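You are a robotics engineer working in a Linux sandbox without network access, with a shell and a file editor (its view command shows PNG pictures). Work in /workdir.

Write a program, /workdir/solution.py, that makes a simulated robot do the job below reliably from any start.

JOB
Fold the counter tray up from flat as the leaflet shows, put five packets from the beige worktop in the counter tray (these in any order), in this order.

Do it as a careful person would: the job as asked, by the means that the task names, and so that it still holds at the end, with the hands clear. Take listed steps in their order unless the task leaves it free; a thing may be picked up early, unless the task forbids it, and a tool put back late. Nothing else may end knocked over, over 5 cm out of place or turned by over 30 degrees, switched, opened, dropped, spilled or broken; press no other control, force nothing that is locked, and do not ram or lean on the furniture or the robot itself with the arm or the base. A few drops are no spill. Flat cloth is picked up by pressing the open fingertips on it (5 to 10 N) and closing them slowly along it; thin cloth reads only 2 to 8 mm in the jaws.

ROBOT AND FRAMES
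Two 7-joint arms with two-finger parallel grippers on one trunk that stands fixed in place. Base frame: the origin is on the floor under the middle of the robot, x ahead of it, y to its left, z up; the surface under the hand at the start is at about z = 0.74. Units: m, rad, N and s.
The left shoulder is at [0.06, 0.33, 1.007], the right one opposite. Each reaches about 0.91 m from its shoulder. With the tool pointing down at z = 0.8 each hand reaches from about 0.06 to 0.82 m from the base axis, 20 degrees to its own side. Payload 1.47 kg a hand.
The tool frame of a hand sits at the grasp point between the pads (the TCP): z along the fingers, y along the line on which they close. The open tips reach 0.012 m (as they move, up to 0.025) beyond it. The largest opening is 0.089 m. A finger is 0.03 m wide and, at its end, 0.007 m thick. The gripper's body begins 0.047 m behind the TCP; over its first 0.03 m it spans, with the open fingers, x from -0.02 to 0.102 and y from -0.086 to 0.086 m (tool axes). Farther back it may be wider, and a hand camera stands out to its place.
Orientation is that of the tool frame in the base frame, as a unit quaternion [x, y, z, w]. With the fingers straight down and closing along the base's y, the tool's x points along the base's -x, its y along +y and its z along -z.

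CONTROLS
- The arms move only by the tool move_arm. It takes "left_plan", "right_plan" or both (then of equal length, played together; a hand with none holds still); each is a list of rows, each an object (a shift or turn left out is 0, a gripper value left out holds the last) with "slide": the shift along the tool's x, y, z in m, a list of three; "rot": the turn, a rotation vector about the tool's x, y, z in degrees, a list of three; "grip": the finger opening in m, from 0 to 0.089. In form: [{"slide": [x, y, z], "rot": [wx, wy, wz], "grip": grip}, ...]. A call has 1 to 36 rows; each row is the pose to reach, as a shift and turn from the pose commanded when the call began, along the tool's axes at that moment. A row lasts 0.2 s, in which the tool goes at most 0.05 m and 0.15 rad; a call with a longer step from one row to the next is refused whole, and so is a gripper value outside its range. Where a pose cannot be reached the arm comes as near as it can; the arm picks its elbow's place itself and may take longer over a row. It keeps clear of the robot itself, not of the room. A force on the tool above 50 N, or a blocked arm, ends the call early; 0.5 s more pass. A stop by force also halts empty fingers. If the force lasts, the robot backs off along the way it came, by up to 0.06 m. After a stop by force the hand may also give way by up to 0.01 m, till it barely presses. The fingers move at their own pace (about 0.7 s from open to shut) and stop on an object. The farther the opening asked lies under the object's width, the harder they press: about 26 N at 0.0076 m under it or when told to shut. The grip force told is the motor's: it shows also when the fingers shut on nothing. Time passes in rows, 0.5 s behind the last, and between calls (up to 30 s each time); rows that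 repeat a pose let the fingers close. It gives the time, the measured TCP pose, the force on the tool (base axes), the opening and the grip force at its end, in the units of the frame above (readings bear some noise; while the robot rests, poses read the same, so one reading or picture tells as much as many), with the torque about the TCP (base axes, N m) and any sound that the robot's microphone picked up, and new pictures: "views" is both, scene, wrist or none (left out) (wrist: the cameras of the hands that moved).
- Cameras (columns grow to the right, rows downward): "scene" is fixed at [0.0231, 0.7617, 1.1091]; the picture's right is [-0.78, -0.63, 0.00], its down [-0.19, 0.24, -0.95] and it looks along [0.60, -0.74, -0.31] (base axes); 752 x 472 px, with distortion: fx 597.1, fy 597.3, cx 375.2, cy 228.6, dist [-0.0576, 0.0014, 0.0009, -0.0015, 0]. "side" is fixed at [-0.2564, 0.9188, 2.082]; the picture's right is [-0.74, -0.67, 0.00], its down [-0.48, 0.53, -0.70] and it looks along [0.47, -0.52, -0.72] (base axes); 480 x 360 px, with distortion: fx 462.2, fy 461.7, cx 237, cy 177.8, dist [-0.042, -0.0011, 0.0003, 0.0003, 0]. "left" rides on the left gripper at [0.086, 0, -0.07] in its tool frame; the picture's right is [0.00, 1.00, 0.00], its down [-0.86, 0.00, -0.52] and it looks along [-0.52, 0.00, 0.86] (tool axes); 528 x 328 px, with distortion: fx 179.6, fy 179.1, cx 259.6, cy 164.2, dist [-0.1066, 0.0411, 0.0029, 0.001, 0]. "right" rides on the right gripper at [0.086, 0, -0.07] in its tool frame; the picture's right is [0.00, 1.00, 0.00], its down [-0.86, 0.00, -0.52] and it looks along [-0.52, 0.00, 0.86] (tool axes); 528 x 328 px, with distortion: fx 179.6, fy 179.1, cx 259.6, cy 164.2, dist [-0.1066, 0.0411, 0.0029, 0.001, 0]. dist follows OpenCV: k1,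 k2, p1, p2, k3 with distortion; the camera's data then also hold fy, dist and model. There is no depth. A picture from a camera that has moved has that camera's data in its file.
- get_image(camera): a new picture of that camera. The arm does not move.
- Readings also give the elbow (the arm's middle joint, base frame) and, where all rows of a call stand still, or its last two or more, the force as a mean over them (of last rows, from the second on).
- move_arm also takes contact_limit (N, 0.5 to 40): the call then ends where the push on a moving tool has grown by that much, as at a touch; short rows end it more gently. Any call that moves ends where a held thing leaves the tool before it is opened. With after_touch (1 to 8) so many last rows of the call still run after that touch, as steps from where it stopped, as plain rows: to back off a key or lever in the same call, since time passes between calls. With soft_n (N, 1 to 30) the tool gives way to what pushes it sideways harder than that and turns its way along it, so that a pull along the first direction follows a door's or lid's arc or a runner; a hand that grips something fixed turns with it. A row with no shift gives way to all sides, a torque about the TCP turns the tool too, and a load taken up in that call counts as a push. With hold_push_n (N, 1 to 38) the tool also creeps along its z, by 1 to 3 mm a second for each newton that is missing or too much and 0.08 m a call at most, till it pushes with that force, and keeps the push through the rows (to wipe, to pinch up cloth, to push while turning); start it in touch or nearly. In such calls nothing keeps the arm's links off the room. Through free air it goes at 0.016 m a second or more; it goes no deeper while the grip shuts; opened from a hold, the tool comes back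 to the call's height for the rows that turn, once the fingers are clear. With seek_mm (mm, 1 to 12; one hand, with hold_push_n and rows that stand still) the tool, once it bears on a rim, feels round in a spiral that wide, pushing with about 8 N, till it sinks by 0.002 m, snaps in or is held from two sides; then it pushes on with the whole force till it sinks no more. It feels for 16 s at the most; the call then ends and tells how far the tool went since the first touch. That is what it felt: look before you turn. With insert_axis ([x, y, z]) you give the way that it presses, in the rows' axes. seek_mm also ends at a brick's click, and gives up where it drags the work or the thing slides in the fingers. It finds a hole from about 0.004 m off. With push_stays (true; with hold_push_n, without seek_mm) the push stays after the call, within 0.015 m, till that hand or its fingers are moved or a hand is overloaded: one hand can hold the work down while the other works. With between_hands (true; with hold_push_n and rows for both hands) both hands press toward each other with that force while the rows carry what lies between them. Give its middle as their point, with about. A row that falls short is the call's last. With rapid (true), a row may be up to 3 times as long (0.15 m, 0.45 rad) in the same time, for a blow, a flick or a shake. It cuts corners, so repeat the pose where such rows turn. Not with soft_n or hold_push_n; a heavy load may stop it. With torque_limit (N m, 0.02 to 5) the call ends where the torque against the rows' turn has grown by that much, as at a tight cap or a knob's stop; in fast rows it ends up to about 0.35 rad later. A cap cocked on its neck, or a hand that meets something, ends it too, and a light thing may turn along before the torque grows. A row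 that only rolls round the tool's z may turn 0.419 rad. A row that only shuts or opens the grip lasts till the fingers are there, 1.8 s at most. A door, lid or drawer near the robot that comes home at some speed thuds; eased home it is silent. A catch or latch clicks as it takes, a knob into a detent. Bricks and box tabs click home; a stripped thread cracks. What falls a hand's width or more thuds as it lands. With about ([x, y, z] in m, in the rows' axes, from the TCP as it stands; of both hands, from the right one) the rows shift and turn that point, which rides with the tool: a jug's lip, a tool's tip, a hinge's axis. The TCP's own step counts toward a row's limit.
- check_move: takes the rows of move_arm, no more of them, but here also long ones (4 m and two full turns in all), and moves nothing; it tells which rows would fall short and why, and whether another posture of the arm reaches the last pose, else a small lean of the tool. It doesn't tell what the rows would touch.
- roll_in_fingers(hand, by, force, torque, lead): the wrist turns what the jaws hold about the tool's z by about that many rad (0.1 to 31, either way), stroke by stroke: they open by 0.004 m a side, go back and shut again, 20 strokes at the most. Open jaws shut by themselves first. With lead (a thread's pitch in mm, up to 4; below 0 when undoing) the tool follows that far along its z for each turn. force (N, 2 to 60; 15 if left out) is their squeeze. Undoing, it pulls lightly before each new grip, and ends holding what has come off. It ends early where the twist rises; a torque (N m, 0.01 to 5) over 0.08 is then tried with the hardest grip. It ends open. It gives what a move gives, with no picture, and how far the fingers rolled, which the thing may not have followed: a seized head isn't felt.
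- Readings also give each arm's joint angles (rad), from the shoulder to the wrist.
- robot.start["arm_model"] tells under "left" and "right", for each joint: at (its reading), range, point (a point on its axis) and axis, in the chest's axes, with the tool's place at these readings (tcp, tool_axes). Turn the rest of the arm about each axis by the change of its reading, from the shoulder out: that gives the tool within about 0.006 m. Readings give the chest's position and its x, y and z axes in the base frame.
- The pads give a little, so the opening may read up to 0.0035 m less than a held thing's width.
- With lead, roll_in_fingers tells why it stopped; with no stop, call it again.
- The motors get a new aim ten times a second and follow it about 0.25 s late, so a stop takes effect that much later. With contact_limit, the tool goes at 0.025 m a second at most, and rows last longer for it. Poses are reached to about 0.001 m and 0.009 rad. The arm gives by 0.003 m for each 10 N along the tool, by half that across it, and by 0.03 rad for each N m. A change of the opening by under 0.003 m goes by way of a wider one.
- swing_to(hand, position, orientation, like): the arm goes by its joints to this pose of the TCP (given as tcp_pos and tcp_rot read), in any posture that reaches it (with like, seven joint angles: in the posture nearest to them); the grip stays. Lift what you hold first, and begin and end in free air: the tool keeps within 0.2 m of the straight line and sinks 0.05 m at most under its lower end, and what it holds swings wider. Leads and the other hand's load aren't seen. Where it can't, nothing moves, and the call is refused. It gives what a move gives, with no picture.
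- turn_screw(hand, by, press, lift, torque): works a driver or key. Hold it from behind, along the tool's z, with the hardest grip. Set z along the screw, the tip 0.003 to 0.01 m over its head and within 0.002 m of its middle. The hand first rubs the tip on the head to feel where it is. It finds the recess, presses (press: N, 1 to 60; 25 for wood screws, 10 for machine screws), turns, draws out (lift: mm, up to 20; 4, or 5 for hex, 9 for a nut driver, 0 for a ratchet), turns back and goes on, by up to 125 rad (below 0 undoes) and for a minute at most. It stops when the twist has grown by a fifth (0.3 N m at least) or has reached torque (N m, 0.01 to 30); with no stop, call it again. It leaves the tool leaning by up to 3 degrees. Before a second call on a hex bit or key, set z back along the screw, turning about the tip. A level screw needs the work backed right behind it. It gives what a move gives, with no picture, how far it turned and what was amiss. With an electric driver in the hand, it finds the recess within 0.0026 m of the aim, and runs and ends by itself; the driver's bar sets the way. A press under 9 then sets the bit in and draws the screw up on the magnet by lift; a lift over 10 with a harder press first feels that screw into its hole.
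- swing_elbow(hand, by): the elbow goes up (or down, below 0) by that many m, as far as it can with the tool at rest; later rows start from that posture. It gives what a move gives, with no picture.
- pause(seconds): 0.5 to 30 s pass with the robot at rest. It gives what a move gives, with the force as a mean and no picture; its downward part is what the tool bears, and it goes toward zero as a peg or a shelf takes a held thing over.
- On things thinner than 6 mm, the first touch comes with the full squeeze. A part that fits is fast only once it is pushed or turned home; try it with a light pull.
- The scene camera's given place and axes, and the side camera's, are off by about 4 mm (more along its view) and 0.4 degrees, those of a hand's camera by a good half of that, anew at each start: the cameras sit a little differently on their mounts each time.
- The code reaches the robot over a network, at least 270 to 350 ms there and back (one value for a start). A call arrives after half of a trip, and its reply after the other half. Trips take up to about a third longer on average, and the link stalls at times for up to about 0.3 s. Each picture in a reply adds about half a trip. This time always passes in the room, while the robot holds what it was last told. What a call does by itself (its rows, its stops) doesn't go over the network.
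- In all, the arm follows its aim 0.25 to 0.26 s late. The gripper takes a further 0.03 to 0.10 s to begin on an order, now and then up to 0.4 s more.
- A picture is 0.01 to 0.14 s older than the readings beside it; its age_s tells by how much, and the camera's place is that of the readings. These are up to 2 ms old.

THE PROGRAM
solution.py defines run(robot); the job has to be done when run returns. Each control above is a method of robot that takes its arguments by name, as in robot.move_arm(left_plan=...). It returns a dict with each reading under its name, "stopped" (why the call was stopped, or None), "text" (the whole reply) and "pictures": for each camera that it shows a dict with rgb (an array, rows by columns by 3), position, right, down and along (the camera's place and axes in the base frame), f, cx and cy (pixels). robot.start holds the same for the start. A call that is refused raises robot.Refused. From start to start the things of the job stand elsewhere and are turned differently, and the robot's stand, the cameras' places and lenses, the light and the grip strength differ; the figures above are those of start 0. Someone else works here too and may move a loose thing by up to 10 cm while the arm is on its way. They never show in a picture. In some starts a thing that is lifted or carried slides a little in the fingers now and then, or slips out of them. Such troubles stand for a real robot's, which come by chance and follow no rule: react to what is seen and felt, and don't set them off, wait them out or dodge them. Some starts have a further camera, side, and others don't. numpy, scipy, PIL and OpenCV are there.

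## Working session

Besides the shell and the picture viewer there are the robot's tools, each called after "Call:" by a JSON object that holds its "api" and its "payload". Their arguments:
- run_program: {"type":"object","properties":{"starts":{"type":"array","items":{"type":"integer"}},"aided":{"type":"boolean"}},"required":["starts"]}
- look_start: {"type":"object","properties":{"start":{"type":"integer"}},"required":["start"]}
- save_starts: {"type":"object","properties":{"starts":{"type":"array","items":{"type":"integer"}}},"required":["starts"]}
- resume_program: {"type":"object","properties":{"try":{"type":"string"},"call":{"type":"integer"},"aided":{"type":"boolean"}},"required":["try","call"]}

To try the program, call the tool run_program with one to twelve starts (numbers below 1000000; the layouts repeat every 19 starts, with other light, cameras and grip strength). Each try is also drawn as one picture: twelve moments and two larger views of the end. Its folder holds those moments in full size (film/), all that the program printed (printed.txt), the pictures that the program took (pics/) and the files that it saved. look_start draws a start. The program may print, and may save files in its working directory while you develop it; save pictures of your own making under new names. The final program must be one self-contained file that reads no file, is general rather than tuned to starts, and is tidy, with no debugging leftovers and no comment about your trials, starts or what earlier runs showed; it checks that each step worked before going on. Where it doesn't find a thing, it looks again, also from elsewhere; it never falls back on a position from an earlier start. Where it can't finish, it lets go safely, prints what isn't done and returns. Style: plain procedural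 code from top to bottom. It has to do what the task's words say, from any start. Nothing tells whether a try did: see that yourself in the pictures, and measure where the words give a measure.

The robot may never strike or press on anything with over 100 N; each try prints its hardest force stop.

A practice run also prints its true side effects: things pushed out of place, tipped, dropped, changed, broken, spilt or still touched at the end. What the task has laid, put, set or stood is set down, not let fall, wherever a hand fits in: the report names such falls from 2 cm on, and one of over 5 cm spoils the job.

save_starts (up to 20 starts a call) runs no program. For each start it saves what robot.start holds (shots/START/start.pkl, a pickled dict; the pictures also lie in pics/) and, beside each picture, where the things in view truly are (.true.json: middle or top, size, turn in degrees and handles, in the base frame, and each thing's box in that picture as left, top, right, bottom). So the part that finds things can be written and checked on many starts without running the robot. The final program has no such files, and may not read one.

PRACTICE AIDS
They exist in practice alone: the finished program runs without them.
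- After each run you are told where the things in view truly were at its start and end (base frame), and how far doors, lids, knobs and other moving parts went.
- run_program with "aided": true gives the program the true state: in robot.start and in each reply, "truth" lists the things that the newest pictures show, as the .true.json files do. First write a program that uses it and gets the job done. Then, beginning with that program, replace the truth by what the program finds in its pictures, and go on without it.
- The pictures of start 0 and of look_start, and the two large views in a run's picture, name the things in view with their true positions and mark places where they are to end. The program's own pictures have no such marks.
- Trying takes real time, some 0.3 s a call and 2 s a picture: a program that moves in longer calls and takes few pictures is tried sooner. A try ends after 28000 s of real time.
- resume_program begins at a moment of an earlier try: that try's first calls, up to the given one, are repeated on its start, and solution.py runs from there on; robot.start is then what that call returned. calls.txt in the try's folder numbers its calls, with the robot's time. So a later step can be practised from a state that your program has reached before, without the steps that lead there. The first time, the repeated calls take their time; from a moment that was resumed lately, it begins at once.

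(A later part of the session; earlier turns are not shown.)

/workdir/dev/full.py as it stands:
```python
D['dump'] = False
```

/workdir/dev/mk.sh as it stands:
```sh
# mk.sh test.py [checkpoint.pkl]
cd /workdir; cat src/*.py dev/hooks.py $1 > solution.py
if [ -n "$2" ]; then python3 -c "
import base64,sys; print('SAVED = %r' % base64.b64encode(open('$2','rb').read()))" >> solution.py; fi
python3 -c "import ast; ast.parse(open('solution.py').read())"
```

```bash
cd /workdir && cat src/6_packets.py src/7_main.py
```

```text
# ---------------------------------------------------------------- packets, and room to work

GRASP_HEIGHT, GRASP_OPENING, SQUEEZE, CARRY = 0.031, 0.062, 0.030, 0.105
FINGER_BOX = ((0.015, PACKET_WIDTH / 2 + 0.012),)
# Packets lie crosswise in the tray and in a zigzag, which leaves room for the fingers: places from its middle.
ZIGZAG = np.array([(0.028 * (-1) ** abs(i), 0.048 * i, np.pi / 2) for i in range(-2, 3)])


def box_points(box):
    return place_grid((0, 0, 0), (*box, 0), (box[0] / 3, box[1] / 3, 1))


def hand_for(place):
    return "left" if place[1] > state["tray"][1] else "right"


def grasp_at(hand, place, heading=-45):
    """The pose that closes across a packet, with the camera nearest that heading. Far off, the wrist leans back."""
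    c, u, _ = axes(place)
    camera = min((u, -u), key=lambda way: abs(heading_of(hand, pointing_down(way)) - heading))
    home = (SHOULDER * (1, SIDE[hand], 1) - c) * (1, 1, 0)
    for lean in range(0, 36, 5):
        pose = c + UP * GRASP_HEIGHT, leaning(home, lean) @ pointing_down(camera), GRASP_OPENING
        if stretch(hand, raised(pose, CRUISE - GRASP_HEIGHT)) < REACH:
            break
    return pose


def is_far(place):
    return grasp_at(hand_for(place), place)[1][2, 2] > -0.99


def by_its_ends(place):
    """Whether a packet lies so near a wall or another packet that the fingers have more room at its ends."""
    walls = [(HALF_LENGTH - 0.004, HALF_WIDTH)]
    outside = np.sign(clearance(state["tray"], axes(place)[0], walls))
    others = [other for other in state["packets"] + state["inside"] if np.linalg.norm((other - place)[:2]) > 0.025]

    def finger_room(*box):
        points = in_base(place, box_points(box))
        return min([(outside * clearance(state["tray"], points, walls)).min() - 0.012]
                   + [clearance(other, points, PACKET_BOX).min() + 0.008 for other in others])

    return finger_room(0.015, 0.039) < min(0, finger_room(0.052, 0.015) - 0.004)


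def holding(hand):
    return hand in state["taken"] and measured(hand)[2] > SQUEEZE and state["reply"][hand + "_gripper_force"] > 3


def find_again(hand, place):
    """Look at a packet on the worktop from right above it."""
    for _ in range(4):
        travel({hand: raised(grasp_at(hand, place), CRUISE - GRASP_HEIGHT)})
        views = look([hand])
        found = find_packets(views, place[:2], (0.025, 0.025), 1)
        if not found:
            break
        shift, place = np.linalg.norm((found[0] - place)[:2]), found[0]
        if shift < 0.015:
            return place
    raise Failed("a packet was not where it had been seen")


def pick(hand, place):
    """Grip the packet at that place. Gives the pose that does."""
    grasp = opened(grasp_at(hand, place + (0, 0, np.pi / 2)), 0.089) if by_its_ends(place) else grasp_at(hand, place)
    travel({hand: raised(grasp, 0.06)})
    lower({hand: grasp})
    move({hand: [opened(grasp, SQUEEZE)] * 2})
    state["taken"] = {hand: grasp}
    if not holding(hand):
        raise Failed("the fingers closed on no packet")
    return grasp


def set_down(hand, goal, slack=0.018):
    """Carry the held packet to the goal, lower it till it bears on something, and let go."""
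    goal = opened(goal, SQUEEZE)
    travel({hand: raised(goal, CARRY - GRASP_HEIGHT)}, CARRY)
    if holding(hand):
        move({hand: [raised(goal, -0.005)]}, 0.005, contact_limit=3)
    if not holding(hand):
        raise Failed("a packet slipped out of the fingers")
    if measured(hand)[0][2] > goal[0][2] + slack:
        raise Failed("a packet met something on its way down")
    release = opened(measured(hand), min(measured(hand)[2] + 0.0095, 0.089))
    move({hand: [release] * 2})
    state["taken"] = {}
    move({hand: [raised(release, CRUISE - GRASP_HEIGHT)]}, 0.02)


def in_the_way(packet, places):
    """Whether a packet lies where the blank slides through these places, or where the hands fold it at the last."""
    hull = packet_parts([packet])[0]
    return clearance(places[-1], hull, WORKSPACE).min() < 0 or any(clearance(place, hull, BLANK + FLANKS).min() < 0.008 for place in places)


def park(index, places):
    """Move a packet to the nearest free spot within easy reach that is out of the tray's way."""
    packet = state["packets"][index]
    hand = hand_for(packet)
    spots = place_grid(packet, (0.3, 0.3, 0), (0.015, 0.015, 1))
    good = (room("to_edge", spots) > 0.06) & (room("to_back", spots) > 0.08) & (spots[:, 1] * SIDE[hand] > 0.05)
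    good &= np.hypot(spots[:, 0] - SHOULDER[0], np.abs(spots[:, 1]) - SHOULDER[1]) < REACH - 0.04
    for other in state["packets"][:index] + state["packets"][index + 1:]:
        good &= np.linalg.norm((spots - other)[:, :2], axis=1) > 0.095
    spots = sorted(spots[good], key=lambda spot: np.linalg.norm(spot - packet))
    nudges = [(0.015 * a, 0.015 * b, 0) for a, b in CORNERS]
    spot = next((spot for spot in spots if not any(in_the_way(spot + nudge, places) for nudge in nudges)), None)
    if spot is None:
        raise Failed("there was no free spot for a packet")
    packet = find_again(hand, packet)
    grasp = pick(hand, packet)
    set_down(hand, (grasp[0] + np.r_[(spot - packet)[:2], 0], *grasp[1:]))
    state["packets"][index] = np.r_[spot[:2], packet[2]]
    travel({hand: lookout(hand)})


def shortfall(places, back):
    """By how much each place misses what the next folds need, with that hand at the far wall: at most 0 is good."""
    def at(*points):
        return in_base(places, [(u, v, 0) for u, v in points])[..., :2]

    def overreach(hand, u, v):
        return np.hypot(np.linalg.norm(at((u * SIDE[hand], v))[:, 0] - SHOULDER[:2] * (1, SIDE[hand]), axis=1), 0.1) - REACH

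    if min(state["folds"]["wall", side] for side in (1, -1)) < 60:
        borne = at((0, -0.145), (0.153, -0.09), (-0.153, -0.09), (0.285, 0), (-0.285, 0))
        needs = [overreach(back, 0.018, 0.168), 0.2 * (0.02 - places[:, 2] * SIDE[back]), 0.45 - places[:, 0]]
    else:
        borne = at((0.153, -0.105), (-0.153, -0.105), (0.285, -0.02), (-0.285, -0.02))
        needs = [overreach(hand, 0.16, 0.13) for hand in HANDS] + [0.43 - places[:, 0]]
    tall = at(*[(u, 0.129) for u in np.linspace(-0.22, 0.22, 7)], (0.26, 0.07), (-0.26, 0.07))
    return np.max(needs + [0.005 - room("to_edge", borne).min(axis=1), 0.06 - room("to_back", tall).min(axis=1),
                           np.abs(places[:, 1]) - 0.15, 0.2 * (np.abs(places[:, 2]) - 0.45)], axis=0)


def working_place():
    """The nearest place where the tray can be folded, and the hand for its far wall there."""
    for hand in HANDS:
        if shortfall(state["tray"][None], hand)[0] <= 0:
            return state["tray"], hand
    places = place_grid((0.55, 0, 0), (0.12, 0.15, 0.45), (0.005, 0.01, 0.025))
    effort = np.linalg.norm((places - state["tray"]) * (1, 1, 0.25), axis=1)
    cost = np.array([effort + 20 * np.maximum(shortfall(places, hand) + 0.015, 0) for hand in HANDS])
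    hand, best = np.unravel_index(np.argmin(cost), cost.shape)
    return places[best], HANDS[hand]


def slide_tray(goal):
    """Take the card lightly between two pads at its ends and slide it to the goal."""
    for lean in range(0, 25, 4):
        if max(stretch(hand, end_pose(hand, (at_ends(hand)[2], 0), 4.5, side=-lean)) for hand in HANDS) < REACH - 0.01:
            break
    pose = flank(at_ends, -lean)
    move({hand: [pose(hand, 0.008, 0, (0, 1)), pose(hand, 0, 0, (5, 1))] for hand in HANDS}, 0.004)
    for state["tray"] in np.linspace(state["tray"], goal, 4)[1:]:
        move({hand: [pose(hand, 0, 0.0005, (5, 0))] for hand in HANDS}, 0.008)
    move({hand: [pose(hand, 0.008, 0.001), pose(hand, 0.008, 0.07)] for hand in HANDS})
    locate_tray()


def make_room():
    """Bring the tray to where both hands can fold it, with no packet in the way."""
    for _ in range(3):
        goal, state["back"] = working_place()
        places = np.linspace(state["tray"], goal, 8)
        for index, packet in enumerate(state["packets"]):
            if in_the_way(packet, places):
                park(index, places)
        locate_tray()
        if np.linalg.norm((goal - state["tray"]) * (1, 1, 0.25)) < 0.012:
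            return
        slide_tray(goal)


def from_tray(slot):
    """A place that is given from the tray's middle, in the base frame."""
    return np.r_[in_base(state["tray"], [(slot[1], slot[0], 0)])[0, :2], state["tray"][2] + slot[2]]


def plan_slots():
    """Places from the tray's middle, from right to left, for the packets that are not yet in it, and how crowded they are."""
    count = PACKET_COUNT - len(state["inside"])
    spots = place_grid((0, 0, 0), (0.028, 0.096, 0), (0.007, 0.008, 1))
    slots = np.vstack([spots, spots + (0, 0, np.pi / 2)])
    places = np.array([from_tray(slot) for slot in slots])
    points = in_base(places, np.vstack([box_points(box) for box in PACKET_BOX + FINGER_BOX]))

    def overlap(place, boxes):
        return np.maximum(0.002 - clearance(place, points, boxes), 0).sum(axis=1)

    def cost(plan):
        return alone[plan].sum() + np.triu(paired[plan][:, plan], 1).sum()

    alone = 0.01 * np.linalg.norm((slots[:, None] - ZIGZAG) * (1, 1, 0.01), axis=2).min(axis=1)
    alone += sum(overlap(place, PACKET_BOX) for place in state["inside"])
    paired = np.array([overlap(place, PACKET_BOX + FINGER_BOX) for place in places])
    paired = (paired + paired.T) / 2
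    plans = [list(np.argsort(alone)[:count])] + np.random.default_rng(0).integers(len(slots), size=(300, count)).tolist()
    for plan in plans:
        for _ in range(4 * count):
            plan.pop(0)
            plan.append(np.argmin(alone + paired[plan].sum(axis=0)))
    plan = min(plans, key=cost)
    return sorted(slots[plan], key=lambda slot: slot[1]), cost(plan)


def straighten():
    """Take the packet that lies most askew in the tray to a place where it leaves room for the rest."""
    askew = [min(np.linalg.norm((from_tray(slot) - packet)[:2]) for slot in ZIGZAG) for packet in state["inside"]]
    packet = state["inside"].pop(np.argmax(askew))
    goal = min((from_tray(slot) for slot in plan_slots()[0]), key=lambda place: np.linalg.norm((place - packet)[:2]))
    hand = hand_for(packet)
    travel({OTHER[hand]: lookout(OTHER[hand], 0.19, 0.26)})
    turned = np.pi / 2 * by_its_ends(packet)
    pick(hand, packet)
    set_down(hand, grasp_at(hand, goal + (0, 0, turned)))
    state["inside"].append(goal)


def stow(hand, packet, slot):
    """Put a packet in the tray."""
    travel({OTHER[hand]: lookout(OTHER[hand], 0.19, 0.26)})
    packet = find_again(hand, packet)
    if by_its_ends(packet):
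        raise Failed("there was no room to grip a packet")
    pick(hand, packet)
    travel({hand: opened(raised(grasp_at(hand, from_tray(slot)), CARRY - GRASP_HEIGHT + CARD), SQUEEZE)}, CARRY)
    if holding(hand):
        confirm_tray(HANDS)
    set_down(hand, raised(grasp_at(hand, from_tray(slot)), CARD))


def fill_tray():
    """Stow the packets from the tray's middle outward, so that none is carried over another, and count them."""
    for index, packet in enumerate(state["packets"]):
        if is_far(packet) or by_its_ends(packet):
            park(index, [state["tray"]])
    if state["packets"] and plan_slots()[1] > 0.05:
        straighten()
    slots = plan_slots()[0] if state["packets"] else []
    state["packets"].sort(key=lambda packet: abs(packet[1] - state["tray"][1]))
    while state["packets"]:
        hand = hand_for(state["packets"][0])
        count = sum(hand_for(packet) == hand for packet in state["packets"])
        stow(hand, state["packets"][0], slots.pop(count - 1 if hand == "right" else -count))
        state["packets"].pop(0)
    locate_tray()
    look_inside()
    if len(state["inside"]) < PACKET_COUNT:
        raise Failed(f"only {len(state['inside'])} packets were seen in the tray")


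# ---------------------------------------------------------------- the job

def begin(robot):
    folds = {("wall", side): 0.0 for side in (1, -1)}
    folds.update({("ear", side, end): 0.0 for side in (1, -1) for end in (1, -1)})
    folds.update({(crease, end): 0.0 for crease in FLAP for end in (1, -1)})
    state.update(robot=robot, reply=robot.start, table=0.74, mount={hand: np.zeros(6) for hand in HANDS},
                 beige={}, folds=folds, packets=[], inside=[], taken={}, clicks=0, tabs={1: 0, -1: 0})
    state["aim"] = {hand: measured(hand) for hand in HANDS}


def let_go():
    """Ease every push, put a held packet back where it lay, and lift both hands clear."""
    for hand in HANDS:
        with contextlib.suppress(Failed):
            position, rotation, opening = measured(hand)
            if np.linalg.norm(force_on(hand)) > 4:
                move({hand: [(position + unit(force_on(hand)) * 0.004, rotation, state["aim"][hand][2])]})
            if holding(hand):
                set_down(hand, state["taken"][hand], CARRY)
            elif opening > CARD and state["reply"][hand + "_gripper_force"] > 3:
                move({hand: [opened(state["aim"][hand], opening + 0.015)] * 2})
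    state["taken"] = {}
    for hand in HANDS:
        with contextlib.suppress(Failed):
            move({hand: [raised(state["aim"][hand], max(state["table"] + CRUISE - measured(hand)[0][2], 0))]}, 0.02)


def persist(step, arguments, tries):
    """Do a step. Where it fails, let go, look at everything anew, clear the way and try again."""
    for attempt in range(tries):
        try:
            if attempt and step is not survey:
                take_stock()
            if attempt and step not in (survey, make_room, fill_tray):
                make_room()
            return step(*arguments)
        except Failed:
            let_go()
            if attempt == tries - 1:
                raise


def run(robot):
    begin(robot)
    steps = (("find the tray", survey, (), 1),
             ("make room", make_room, (), 6),
             ("fold the long walls up", fold_walls, (), 6),
             ("bring the ends within reach", make_room, (), 6),
             ("fold the left ears in", fold_ears, ("left",), 6),
             ("fold the right ears in", fold_ears, ("right",), 6),
             ("roll the left end over and lock it", fold_end, ("left",), 6),
             ("roll the right end over and lock it", fold_end, ("right",), 6),
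             ("put five packets in the tray", fill_tray, (), 12))
    for i, (_, step, arguments, tries) in enumerate(steps):
        try:
            persist(step, arguments, tries)
        except Failed as failure:
            print(f"Stopped: {failure}. Not done: {'; '.join(left[0] for left in steps[i:])}.")
            return
    with contextlib.suppress(Failed):
        travel({hand: lookout(hand, 0.25, 0.26) for hand in HANDS})
    print("The tray is folded and locked, and five packets lie in it.")
```

```bash
cd /workdir && sh dev/mk.sh dev/full.py && python3 - <<'E'
import json,glob
for s in range(19):
    f=sorted(glob.glob(f'shots/{s}/**/*scene*.true.json',recursive=True))
    t=json.load(open(f[0]))
    if isinstance(t,dict): t=t.get('things',t)
    print(s,[(x['name'],x.get('centre')) for x in t if x['name']=='counter tray'], [x['centre'][2] for x in t if x['name']=='packet'], sorted({x['name'] for x in t if 'tray' not in x['name'] and x['name']!='packet'}))
E
```

```text
0 [('counter tray', [0.541, 0.069, 0.741])] [0.76, 0.76, 0.76, 0.76, 0.76] []
1 [('counter tray', [0.637, 0.084, 0.741])] [0.76, 0.76, 0.76, 0.76, 0.76] []
2 [('counter tray', [0.56, -0.008, 0.741])] [0.76, 0.76, 0.76, 0.76, 0.76] []
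3 [('counter tray', [0.597, 0.04, 0.741])] [0.76, 0.76, 0.76, 0.76, 0.76] []
4 [('counter tray', [0.581, -0.022, 0.741])] [0.76, 0.76, 0.76, 0.76, 0.76] []
5 [('counter tray', [0.54, -0.093, 0.741])] [0.76, 0.76, 0.76, 0.76, 0.76] []
6 [('counter tray', [0.536, 0.137, 0.741])] [0.76, 0.76, 0.76, 0.76, 0.76] []
7 [('counter tray', [0.528, 0.044, 0.741])] [0.76, 0.76, 0.76, 0.76, 0.76] []
8 [('counter tray', [0.481, -0.005, 0.741])] [0.76, 0.76, 0.76, 0.76, 0.76] []
9 [('counter tray', [0.517, 0.157, 0.741])] [0.76, 0.76, 0.76, 0.76, 0.76] []
10 [('counter tray', [0.509, -0.016, 0.741])] [0.76, 0.76, 0.76, 0.76, 0.76] []
11 [('counter tray', [0.554, -0.014, 0.741])] [0.76, 0.76, 0.76, 0.76, 0.76] []
12 [('counter tray', [0.617, 0.002, 0.741])] [0.76, 0.76, 0.76, 0.76, 0.76] []
13 [('counter tray', [0.585, 0.008, 0.741])] [0.76, 0.76, 0.76, 0.76, 0.76] []
14 [('counter tray', [0.482, 0.109, 0.741])] [0.76, 0.76, 0.76, 0.76, 0.76] []
15 [('counter tray', [0.566, -0.051, 0.741])] [0.76, 0.76, 0.76, 0.76, 0.76] []
16 [('counter tray', [0.571, -0.002, 0.741])] [0.76, 0.76, 0.76, 0.76, 0.76] []
17 [('counter tray', [0.522, -0.101, 0.741])] [0.76, 0.76, 0.76, 0.76, 0.76] []
18 [('counter tray', [0.645, 0.074, 0.741])] [0.76, 0.76, 0.76, 0.76, 0.76] []
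```

Call:
{"api": "run_program", "payload": {"starts": [0,2,3,12], "aided": true}}

```text
start 0: the program ran to its end; ended at 787 s after 381 calls; force stops 0; side effects: none; picture: runs/090_start0/film.png
truly, at the start (base frame, m): counter tray middle [0.541, 0.069, 0.741], turned -105.0 degrees; packet middle [0.403, 0.381, 0.76], turned -115.0 degrees; counter tray inside top [0.545, 0.068, 0.743], turned -105.0 degrees; packet middle [0.628, 0.394, 0.76], turned -93.0 degrees; packet middle [0.685, -0.355, 0.76], turned -86.0 degrees; packet middle [0.532, -0.256, 0.76], turned -89.0 degrees; packet middle [0.524, 0.405, 0.76], turned -85.0 degrees; counter tray right wall top middle [0.486, -0.133, 0.741], turned to 0.0 degrees (shut 90.0, open 0.0); counter tray right inner wall middle [0.478, -0.162, 0.741], turned to 0.0 degrees (shut 90.0, open 0.0); counter tray right outer wall middle [0.494, -0.105, 0.741], turned to 0.0 degrees (shut 90.0, open 0.0); counter tray right front ear middle [0.394, -0.082, 0.741], turned to 0.0 degrees (shut 90.0, open 0.0); counter tray right back ear middle [0.591, -0.135, 0.741], turned to 0.0 degrees (shut 90.0, open 0.0); counter tray left front ear middle [0.491, 0.274, 0.741], turned to 0.0 degrees (shut 90.0, open 0.0); counter tray front wall middle [0.441, 0.096, 0.741], turned to 0.0 degrees (shut 90.0, open 0.0); counter tray back wall middle [0.641, 0.042, 0.741], turned to 0.0 degrees (shut 90.0, open 0.0); counter tray left outer wall middle [0.588, 0.243, 0.741], turned to 0.0 degrees (shut 90.0, open 0.0)
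truly, at the end (base frame, m): counter tray middle [0.485, 0.061, 0.741], turned -112.0 degrees; packet middle [0.438, 0.026, 0.763], turned -23.0 degrees; counter tray inside top [0.489, 0.06, 0.743], turned -112.0 degrees; packet middle [0.549, 0.139, 0.763], turned 157.0 degrees; packet middle [0.51, 0.05, 0.763], turned 158.0 degrees; packet middle [0.478, 0.115, 0.763], turned 158.0 degrees; packet middle [0.473, -0.039, 0.763], turned -23.0 degrees; counter tray right wall top middle [0.428, -0.078, 0.794], turned to 93.9 degrees (shut 90.0, open 0.0); counter tray left wall top middle [0.542, 0.2, 0.794], turned to 94.0 degrees (shut 90.0, open 0.0); counter tray right outer wall middle [0.426, -0.081, 0.768], turned to 89.5 degrees (shut 90.0, open 0.0); counter tray left outer wall middle [0.544, 0.203, 0.768], turned to 89.5 degrees (shut 90.0, open 0.0); counter tray right inner wall middle [0.429, -0.074, 0.768], turned to 85.3 degrees (shut 90.0, open 0.0); counter tray left inner wall middle [0.541, 0.197, 0.768], turned to 85.2 degrees (shut 90.0, open 0.0); counter tray right back ear middle [0.468, -0.094, 0.769], turned to 89.6 degrees (shut 90.0, open 0.0); counter tray right front ear middle [0.387, -0.061, 0.769], turned to 89.6 degrees (shut 90.0, open 0.0); counter tray left front ear middle [0.502, 0.217, 0.769], turned to 89.6 degrees (shut 90.0, open 0.0)
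truly, parts that move: counter tray right wall top turns from 90 (shut) to 0 (open) degrees: 0 at the start, 0 to 98.6 on the way, 93.9 at the end; counter tray right inner wall turns from 90 (shut) to 0 (open) degrees: 0 at the start, 0 to 108.9 on the way, 85.3 at the end; counter tray right outer wall turns from 90 (shut) to 0 (open) degrees: 0 at the start, 0 to 90.5 on the way, 89.5 at the end; counter tray right front ear turns from 90 (shut) to 0 (open) degrees: 0 at the start, -21.9 to 152 on the way, 89.6 at the end; counter tray right back ear turns from 90 (shut) to 0 (open) degrees: 0 at the start, -24.7 to 153.4 on the way, 89.6 at the end; counter tray left front ear turns from 90 (shut) to 0 (open) degrees: 0 at the start, -21.9 to 149 on the way, 89.6 at the end; counter tray front wall turns from 90 (shut) to 0 (open) degrees: 0 at the start, 0 to 145.6 on the way, 86.4 at the end; counter tray back wall turns from 90 (shut) to 0 (open) degrees: 0 at the start, 0 to 146.6 on the way, 86.4 at the end
The tray is folded and locked, and five packets lie in it.

start 2: the program ran to its end; ended at 818 s after 380 calls; force stops 0; side effects: none; picture: runs/090_start2/film.png
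truly, at the start (base frame, m): counter tray middle [0.56, -0.008, 0.741], turned 95.0 degrees; packet middle [0.716, 0.296, 0.76], turned -57.0 degrees; counter tray inside top [0.556, -0.009, 0.743], turned 95.0 degrees; packet middle [0.473, -0.378, 0.76], turned -61.0 degrees; packet middle [0.702, -0.295, 0.76], turned -93.0 degrees; packet middle [0.569, 0.354, 0.76], turned -82.0 degrees; packet middle [0.458, 0.342, 0.76], turned -96.0 degrees; counter tray left back ear middle [0.474, -0.2, 0.741], turned to 0.0 degrees (shut 90.0, open 0.0); counter tray right back ear middle [0.444, 0.167, 0.741], turned to 0.0 degrees (shut 90.0, open 0.0); counter tray right outer wall middle [0.546, 0.171, 0.741], turned to 0.0 degrees (shut 90.0, open 0.0); counter tray right wall top middle [0.543, 0.201, 0.741], turned to 0.0 degrees (shut 90.0, open 0.0); counter tray right inner wall middle [0.541, 0.23, 0.741], turned to 0.0 degrees (shut 90.0, open 0.0); counter tray left outer wall middle [0.575, -0.188, 0.741], turned to 0.0 degrees (shut 90.0, open 0.0); counter tray back wall middle [0.458, -0.017, 0.741], turned to 0.0 degrees (shut 90.0, open 0.0); counter tray left wall top middle [0.578, -0.217, 0.741], turned to 0.0 degrees (shut 90.0, open 0.0); counter tray left inner wall middle [0.58, -0.247, 0.741], turned to 0.0 degrees (shut 90.0, open 0.0)
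truly, at the end (base frame, m): counter tray middle [0.476, 0.006, 0.741], turned 99.0 degrees; packet middle [0.49, 0.109, 0.763], turned -171.0 degrees; counter tray inside top [0.472, 0.006, 0.743], turned 99.0 degrees; packet middle [0.501, 0.011, 0.763], turned -175.0 degrees; packet middle [0.459, -0.045, 0.763], turned 8.0 degrees; packet middle [0.442, 0.048, 0.763], turned -170.0 degrees; packet middle [0.52, -0.082, 0.763], turned 9.0 degrees; counter tray left wall top middle [0.5, -0.142, 0.794], turned to 94.6 degrees (shut 90.0, open 0.0); counter tray right wall top middle [0.452, 0.155, 0.794], turned to 94.5 degrees (shut 90.0, open 0.0); counter tray left outer wall middle [0.501, -0.145, 0.768], turned to 89.5 degrees (shut 90.0, open 0.0); counter tray right outer wall middle [0.451, 0.158, 0.768], turned to 89.5 degrees (shut 90.0, open 0.0); counter tray left inner wall middle [0.5, -0.138, 0.768], turned to 84.7 degrees (shut 90.0, open 0.0); counter tray right inner wall middle [0.452, 0.151, 0.768], turned to 84.7 degrees (shut 90.0, open 0.0); counter tray right front ear middle [0.495, 0.162, 0.769], turned to 89.6 degrees (shut 90.0, open 0.0); counter tray left back ear middle [0.457, -0.149, 0.769], turned to 89.6 degrees (shut 90.0, open 0.0); counter tray left front ear middle [0.544, -0.135, 0.769], turned to 89.6 degrees (shut 90.0, open 0.0)
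truly, parts that move: counter tray left back ear turns from 90 (shut) to 0 (open) degrees: 0 at the start, -19.7 to 152.4 on the way, 89.6 at the end; counter tray right back ear turns from 90 (shut) to 0 (open) degrees: 0 at the start, -19.7 to 149.2 on the way, 89.6 at the end; counter tray right outer wall turns from 90 (shut) to 0 (open) degrees: 0 at the start, -0.1 to 92.4 on the way, 89.5 at the end; counter tray right wall top turns from 90 (shut) to 0 (open) degrees: 0 at the start, 0 to 97.5 on the way, 94.5 at the end; counter tray right inner wall turns from 90 (shut) to 0 (open) degrees: 0 at the start, 0 to 108.7 on the way, 84.7 at the end; counter tray left outer wall turns from 90 (shut) to 0 (open) degrees: 0 at the start, 0 to 90.5 on the way, 89.5 at the end; counter tray back wall turns from 90 (shut) to 0 (open) degrees: 0 at the start, 0 to 144.7 on the way, 86 at the end; counter tray left wall top turns from 90 (shut) to 0 (open) degrees: 0 at the start, 0 to 97.7 on the way, 94.6 at the end
The tray is folded and locked, and five packets lie in it.

start 3: the program ran to its end; ended at 810 s after 379 calls; force stops 0; side effects: none; picture: runs/090_start3/film.png
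truly, at the start (base frame, m): counter tray middle [0.597, 0.04, 0.741], turned -113.0 degrees; packet middle [0.455, 0.416, 0.76], turned -97.0 degrees; counter tray inside top [0.6, 0.039, 0.743], turned -113.0 degrees; packet middle [0.553, 0.356, 0.76], turned -106.0 degrees; packet middle [0.565, -0.295, 0.76], turned -85.0 degrees; packet middle [0.472, -0.268, 0.76], turned -111.0 degrees; packet middle [0.695, 0.38, 0.76], turned -88.0 degrees; counter tray left front ear middle [0.574, 0.25, 0.741], turned to 0.0 degrees (shut 90.0, open 0.0); counter tray left inner wall middle [0.689, 0.261, 0.741], turned to 0.0 degrees (shut 90.0, open 0.0); counter tray left wall top middle [0.677, 0.234, 0.741], turned to 0.0 degrees (shut 90.0, open 0.0); counter tray left outer wall middle [0.666, 0.206, 0.741], turned to 0.0 degrees (shut 90.0, open 0.0); counter tray right front ear middle [0.432, -0.091, 0.741], turned to 0.0 degrees (shut 90.0, open 0.0); counter tray front wall middle [0.501, 0.08, 0.741], turned to 0.0 degrees (shut 90.0, open 0.0); counter tray right outer wall middle [0.527, -0.126, 0.741], turned to 0.0 degrees (shut 90.0, open 0.0); counter tray right wall top middle [0.516, -0.153, 0.741], turned to 0.0 degrees (shut 90.0, open 0.0); counter tray right inner wall middle [0.505, -0.181, 0.741], turned to 0.0 degrees (shut 90.0, open 0.0)
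truly, at the end (base frame, m): counter tray middle [0.501, 0.02, 0.741], turned -114.0 degrees; packet middle [0.455, -0.013, 0.763], turned -23.0 degrees; counter tray inside top [0.505, 0.018, 0.743], turned -114.0 degrees; packet middle [0.486, -0.081, 0.763], turned -24.0 degrees; packet middle [0.523, 0.005, 0.763], turned 156.0 degrees; packet middle [0.494, 0.072, 0.763], turned 156.0 degrees; packet middle [0.567, 0.098, 0.763], turned 156.0 degrees; counter tray left wall top middle [0.562, 0.157, 0.795], turned to 80.7 degrees (shut 90.0, open 0.0); counter tray right wall top middle [0.44, -0.118, 0.794], turned to 94.4 degrees (shut 90.0, open 0.0); counter tray right outer wall middle [0.439, -0.121, 0.768], turned to 89.5 degrees (shut 90.0, open 0.0); counter tray left outer wall middle [0.563, 0.16, 0.768], turned to 89.5 degrees (shut 90.0, open 0.0); counter tray left inner wall middle [0.56, 0.153, 0.77], turned to 98.4 degrees (shut 90.0, open 0.0); counter tray right inner wall middle [0.442, -0.114, 0.768], turned to 84.8 degrees (shut 90.0, open 0.0); counter tray right back ear middle [0.48, -0.135, 0.769], turned to 89.6 degrees (shut 90.0, open 0.0); counter tray left back ear middle [0.602, 0.139, 0.769], turned to 89.6 degrees (shut 90.0, open 0.0); counter tray left front ear middle [0.522, 0.175, 0.769], turned to 89.6 degrees (shut 90.0, open 0.0)
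truly, parts that move: counter tray left front ear turns from 90 (shut) to 0 (open) degrees: 0 at the start, -20.6 to 148.2 on the way, 89.6 at the end; counter tray left inner wall turns from 90 (shut) to 0 (open) degrees: 0 at the start, 0 to 110.7 on the way, 98.4 at the end; counter tray left wall top turns from 90 (shut) to 0 (open) degrees: 0 at the start, 0 to 97.3 on the way, 80.7 at the end; counter tray left outer wall turns from 90 (shut) to 0 (open) degrees: 0 at the start, -0.1 to 92.2 on the way, 89.5 at the end; counter tray right front ear turns from 90 (shut) to 0 (open) degrees: 0 at the start, -20.6 to 148.9 on the way, 89.6 at the end; counter tray front wall turns from 90 (shut) to 0 (open) degrees: 0 at the start, 0 to 145.1 on the way, 86 at the end; counter tray right outer wall turns from 90 (shut) to 0 (open) degrees: 0 at the start, 0 to 90.6 on the way, 89.5 at the end; counter tray right wall top turns from 90 (shut) to 0 (open) degrees: 0 at the start, 0 to 98.7 on the way, 94.4 at the end
The tray is folded and locked, and five packets lie in it.

start 12: the program ran to its end; ended at 830 s after 386 calls; force stops 0; side effects: none; picture: runs/090_start12/film.png
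truly, at the start (base frame, m): counter tray middle [0.617, 0.002, 0.741], turned -95.0 degrees; packet middle [0.504, 0.363, 0.76], turned -77.0 degrees; counter tray inside top [0.621, 0.002, 0.743], turned -95.0 degrees; packet middle [0.715, -0.289, 0.76], turned -120.0 degrees; packet middle [0.499, -0.339, 0.76], turned -122.0 degrees; packet middle [0.433, 0.334, 0.76], turned -91.0 degrees; packet middle [0.769, 0.326, 0.76], turned -49.0 degrees; counter tray left front ear middle [0.531, 0.195, 0.741], turned to 0.0 degrees (shut 90.0, open 0.0); counter tray left inner wall middle [0.637, 0.241, 0.741], turned to 0.0 degrees (shut 90.0, open 0.0); counter tray left wall top middle [0.635, 0.211, 0.741], turned to 0.0 degrees (shut 90.0, open 0.0); counter tray left outer wall middle [0.632, 0.182, 0.741], turned to 0.0 degrees (shut 90.0, open 0.0); counter tray front wall middle [0.514, 0.011, 0.741], turned to 0.0 degrees (shut 90.0, open 0.0); counter tray right front ear middle [0.499, -0.172, 0.741], turned to 0.0 degrees (shut 90.0, open 0.0); counter tray left back ear middle [0.734, 0.177, 0.741], turned to 0.0 degrees (shut 90.0, open 0.0); counter tray right outer wall middle [0.601, -0.177, 0.741], turned to 0.0 degrees (shut 90.0, open 0.0); counter tray right wall top middle [0.598, -0.207, 0.741], turned to 0.0 degrees (shut 90.0, open 0.0)
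truly, at the end (base frame, m): counter tray middle [0.525, -0.025, 0.741], turned -110.0 degrees; packet middle [0.519, -0.126, 0.763], turned -20.0 degrees; counter tray inside top [0.528, -0.026, 0.743], turned -110.0 degrees; packet middle [0.481, -0.061, 0.763], turned -19.0 degrees; packet middle [0.55, -0.036, 0.763], turned 159.0 degrees; packet middle [0.513, 0.03, 0.763], turned 160.0 degrees; packet middle [0.584, 0.056, 0.763], turned 161.0 degrees; counter tray left wall top middle [0.575, 0.116, 0.794], turned to 92.7 degrees (shut 90.0, open 0.0); counter tray right wall top middle [0.474, -0.166, 0.794], turned to 94.2 degrees (shut 90.0, open 0.0); counter tray left outer wall middle [0.577, 0.119, 0.768], turned to 89.5 degrees (shut 90.0, open 0.0); counter tray right outer wall middle [0.473, -0.17, 0.768], turned to 89.5 degrees (shut 90.0, open 0.0); counter tray left inner wall middle [0.574, 0.113, 0.768], turned to 86.6 degrees (shut 90.0, open 0.0); counter tray right inner wall middle [0.475, -0.163, 0.768], turned to 85.0 degrees (shut 90.0, open 0.0); counter tray right back ear middle [0.515, -0.181, 0.769], turned to 89.6 degrees (shut 90.0, open 0.0); counter tray left front ear middle [0.534, 0.131, 0.769], turned to 89.6 degrees (shut 90.0, open 0.0); counter tray left back ear middle [0.617, 0.101, 0.769], turned to 89.6 degrees (shut 90.0, open 0.0)
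truly, parts that move: counter tray left front ear turns from 90 (shut) to 0 (open) degrees: 0 at the start, -22.4 to 152.1 on the way, 89.6 at the end; counter tray left inner wall turns from 90 (shut) to 0 (open) degrees: 0 at the start, 0 to 110.8 on the way, 86.6 at the end; counter tray left wall top turns from 90 (shut) to 0 (open) degrees: 0 at the start, 0 to 97.7 on the way, 92.7 at the end; counter tray left outer wall turns from 90 (shut) to 0 (open) degrees: 0 at the start, 0 to 92.1 on the way, 89.5 at the end; counter tray front wall turns from 90 (shut) to 0 (open) degrees: 0 at the start, -0.1 to 145.8 on the way, 86.2 at the end; counter tray right front ear turns from 90 (shut) to 0 (open) degrees: 0 at the start, -22.4 to 151 on the way, 89.6 at the end; counter tray left back ear turns from 90 (shut) to 0 (open) degrees: 0 at the start, -27.8 to 152.6 on the way, 89.6 at the end; counter tray right outer wall turns from 90 (shut) to 0 (open) degrees: 0 at the start, 0 to 90.5 on the way, 89.5 at the end
The tray is folded and locked, and five packets lie in it.
```

```bash
cd /workdir && cat dev/lg.sh; grep -n -E 'lock_end|heard|== fold_end|roll_end' runs/090_start3/log.txt | cut -c1-200; grep -h '== fill' runs/08[5-9]_*/log.txt runs/090_*/log.txt
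```

```text
# lg.sh [n runs] [grep pattern]
for d in $(ls -d /workdir/runs/* | tail -${1:-1}); do echo "## $d"; grep -E "${2:-.}" $d/log.txt | sed -E 's/\[ +/[/g; s/([^ ]) +/\1 /g' | cut -c1-250; tail -4 $d/printed.txt | cut -c1-250; done
137:   240 roll_end:9 l e[-0.6 1.9 -0. ] f[-1 0 -1] g55.5/0 | r e f[2 0 13] g0.1/22 
138:   242 roll_end:10 l e[0.3 1. 0.7] f[2 0 3] g56.0/1 | r e f[1 0 14] g0.1/22 
139:   243 roll_end:11 l e[-2.7 0.4 0.8] f[0 -1 3] g0.1/21 | r e f[-1 0 15] g0.1/22 
140:   244 roll_end:12 l e[-1.2 0.8 -0.2] f[0 0 2] g58.1/1 | r e f[-1 1 14] g0.1/22 
141:   245 roll_end:13 l e[-1.9 0.6 -0. ] f[-1 1 3] g48.1/1 | r e f[-1 -1 14] g0.1/22 
142:   246 lock_end:2 l e[2.5 0.4 -1. ] f[4 1 0] g32.4/6 | r e f[0 -1 14] g0.1/22 
143:   247 lock_end:3 r e[-0.2 0.8 -1.3] f[0 -1 0] g0.1/21 
144:   248 lock_end:5 l e[-0.9 0.5 -0.4] f[0 1 -1] g8.8/28 
145:   249 lock_end:9 l e[-0.7 0.8 -1. ] f[0 1 -1] g8.8/20 
146:   250 lock_end:11 l e[-1.3 2.4 1.9] f[1 -2 7] g8.8/19 
147:   251 lock_end:14 l e[-1.5 5.5 5.9] f[0 0 11] g8.8/20 
148:   252 lock_end:14 l e[-1.9 8.2 10. ] f[1 3 16] g8.8/20 
149:   253 lock_end:15 l e[-1.3 0.1 -0. ] f[0 0 0] g30.3/0 
150:   254 lock_end:18 l e[-0.1 1.3 -0. ] f[0 0 0] g0.0/21 
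151:   255 lock_end:20 l e[-2.2 6.  7. ] f[0 4 9] g0.0/21 
152:      heard click, click
153:   256 lock_end:21 l e[-2.4 5.8 5.9] f[0 -4 25] g0.0/21 
154:   257 lock_end:22 l e[-1.  1.6 -6.9] f[0 0 0] g0.0/21 
156:== fold_end('left',) W 86 83 | L E 90 90 F 90 81 98 | R E 93 86 F 0 0 0 call 260 t=554
173:   287 roll_end:9 l e f[1 2 13] g0.0/22 | r e[0.3 0.5 -0.5] f[1 1 0] g55.5/0 
174:   289 roll_end:10 l e f[0 1 12] g0.0/21 | r e[-0.3 0.8 0.3] f[-3 1 2] g55.9/1 
175:   290 roll_end:11 l e f[0 0 13] g0.0/22 | r e[1.5 0.6 2.1] f[1 -1 4] g0.0/23 
176:   291 roll_end:12 l e f[1 0 13] g0.0/22 | r e[1. 1. 1.3] f[1 0 2] g58.3/1 
177:   292 roll_end:13 l e f[1 1 12] g0.0/22 | r e[1.6 0.6 -0. ] f[0 0 3] g48.3/1 
178:   293 lock_end:2 l e f[1 1 14] g0.0/22 | r e[1.7 0.4 0.5] f[2 0 1] g41.1/1 
179:   294 lock_end:3 l e[-0.6 -0.9 -0.5] f[-1 0 -1] g0.0/23 
180:   295 lock_end:5 r e[0.8 0.8 0.2] f[-1 1 0] g9.2/14 
181:   296 lock_end:9 r e[0.8 0.8 0.1] f[0 0 0] g9.2/20 
182:      heard click, click
183:   297 lock_end:11 r e[5.6 4. 10.9] f[0 0 18] g9.2/17 
184:   298 lock_end:15 r e[0.7 -0.6 -0. ] f[0 -1 0] g29.7/0 
185:   299 lock_end:18 r e[0.3 0.2 -1.6] f[1 1 0] g0.0/23 
186:   300 lock_end:20 r e[6.2 4.3 9.4] f[3 3 14] g0.0/22 
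187:   301 lock_end:21 r e[8.2 4.2 7.8] f[1 -2 27] g0.0/22 
188:   302 lock_end:22 r e[-0.4 0.2 -5.1] f[0 0 0] g0.0/23 
190:== fold_end('right',) W 86 86 | L E 90 90 F 90 81 98 | R E 90 90 F 90 94 85 call 305 t=653
== fill_tray W 86 86 | L E 90 90 F 90 94 85 | R E 90 90 F 90 92 87 call 406 t=894
== fill_tray W 87 86 | L E 90 90 F 89 91 88 | R E 90 90 F 90 94 85 call 395 t=812
== fill_tray W 88 86 | L E 90 90 F 90 94 86 | R E 90 90 F 90 95 84 call 451 t=927
== fill_tray W 86 86 | L E 90 90 F 90 94 85 | R E 90 90 F 90 95 84 call 308 t=682
== fill_tray W 88 86 | L E 90 90 F 90 95 85 | R E 90 90 F 90 95 84 call 377 t=794
== fill_tray W 87 86 | L E 90 90 F 90 94 85 | R E 90 90 F 90 93 86 call 354 t=772
== fill_tray W 86 86 | L E 90 90 F 90 95 84 | R E 90 90 F 90 95 84 call 374 t=778
== fill_tray W 86 86 | L E 90 90 F 90 95 84 | R E 90 90 F 90 94 86 call 402 t=836
== fill_tray W 86 86 | L E 90 90 F 90 93 86 | R E 90 90 F 90 95 84 call 406 t=861
== fill_tray W 86 86 | L E 90 90 F 90 94 86 | R E 90 90 F 90 95 84 call 489 t=1026
== fill_tray W 86 86 | L E 90 90 F 90 93 86 | R E 90 90 F 90 95 85 call 496 t=989
== fill_tray W 86 86 | L E 90 90 F 90 94 85 | R E 90 90 F 90 94 85 call 400 t=852
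== fill_tray W 86 86 | L E 90 90 F 90 94 85 | R E 90 90 F 90 94 85 call 407 t=851
== fill_tray W 86 86 | L E 90 90 F 90 94 85 | R E 90 90 F 90 94 85 call 388 t=830
== fill_tray W 86 86 | L E 90 90 F 90 94 85 | R E 90 90 F 90 94 85 call 412 t=844
== fill_tray W 86 86 | L E 90 90 F 90 94 86 | R E 90 90 F 90 95 85 call 449 t=930
== fill_tray W 86 86 | L E 90 90 F 90 94 85 | R E 90 90 F 90 94 85 call 380 t=783
== fill_tray W 86 86 | L E 90 90 F 90 93 87 | R E 90 90 F 90 94 85 call 385 t=825
== fill_tray W 86 86 | L E 90 90 F 90 94 85 | R E 90 90 F 90 95 85 call 379 t=813
== fill_tray W 86 86 | L E 90 90 F 90 81 98 | R E 90 90 F 90 94 85 call 378 t=805
```

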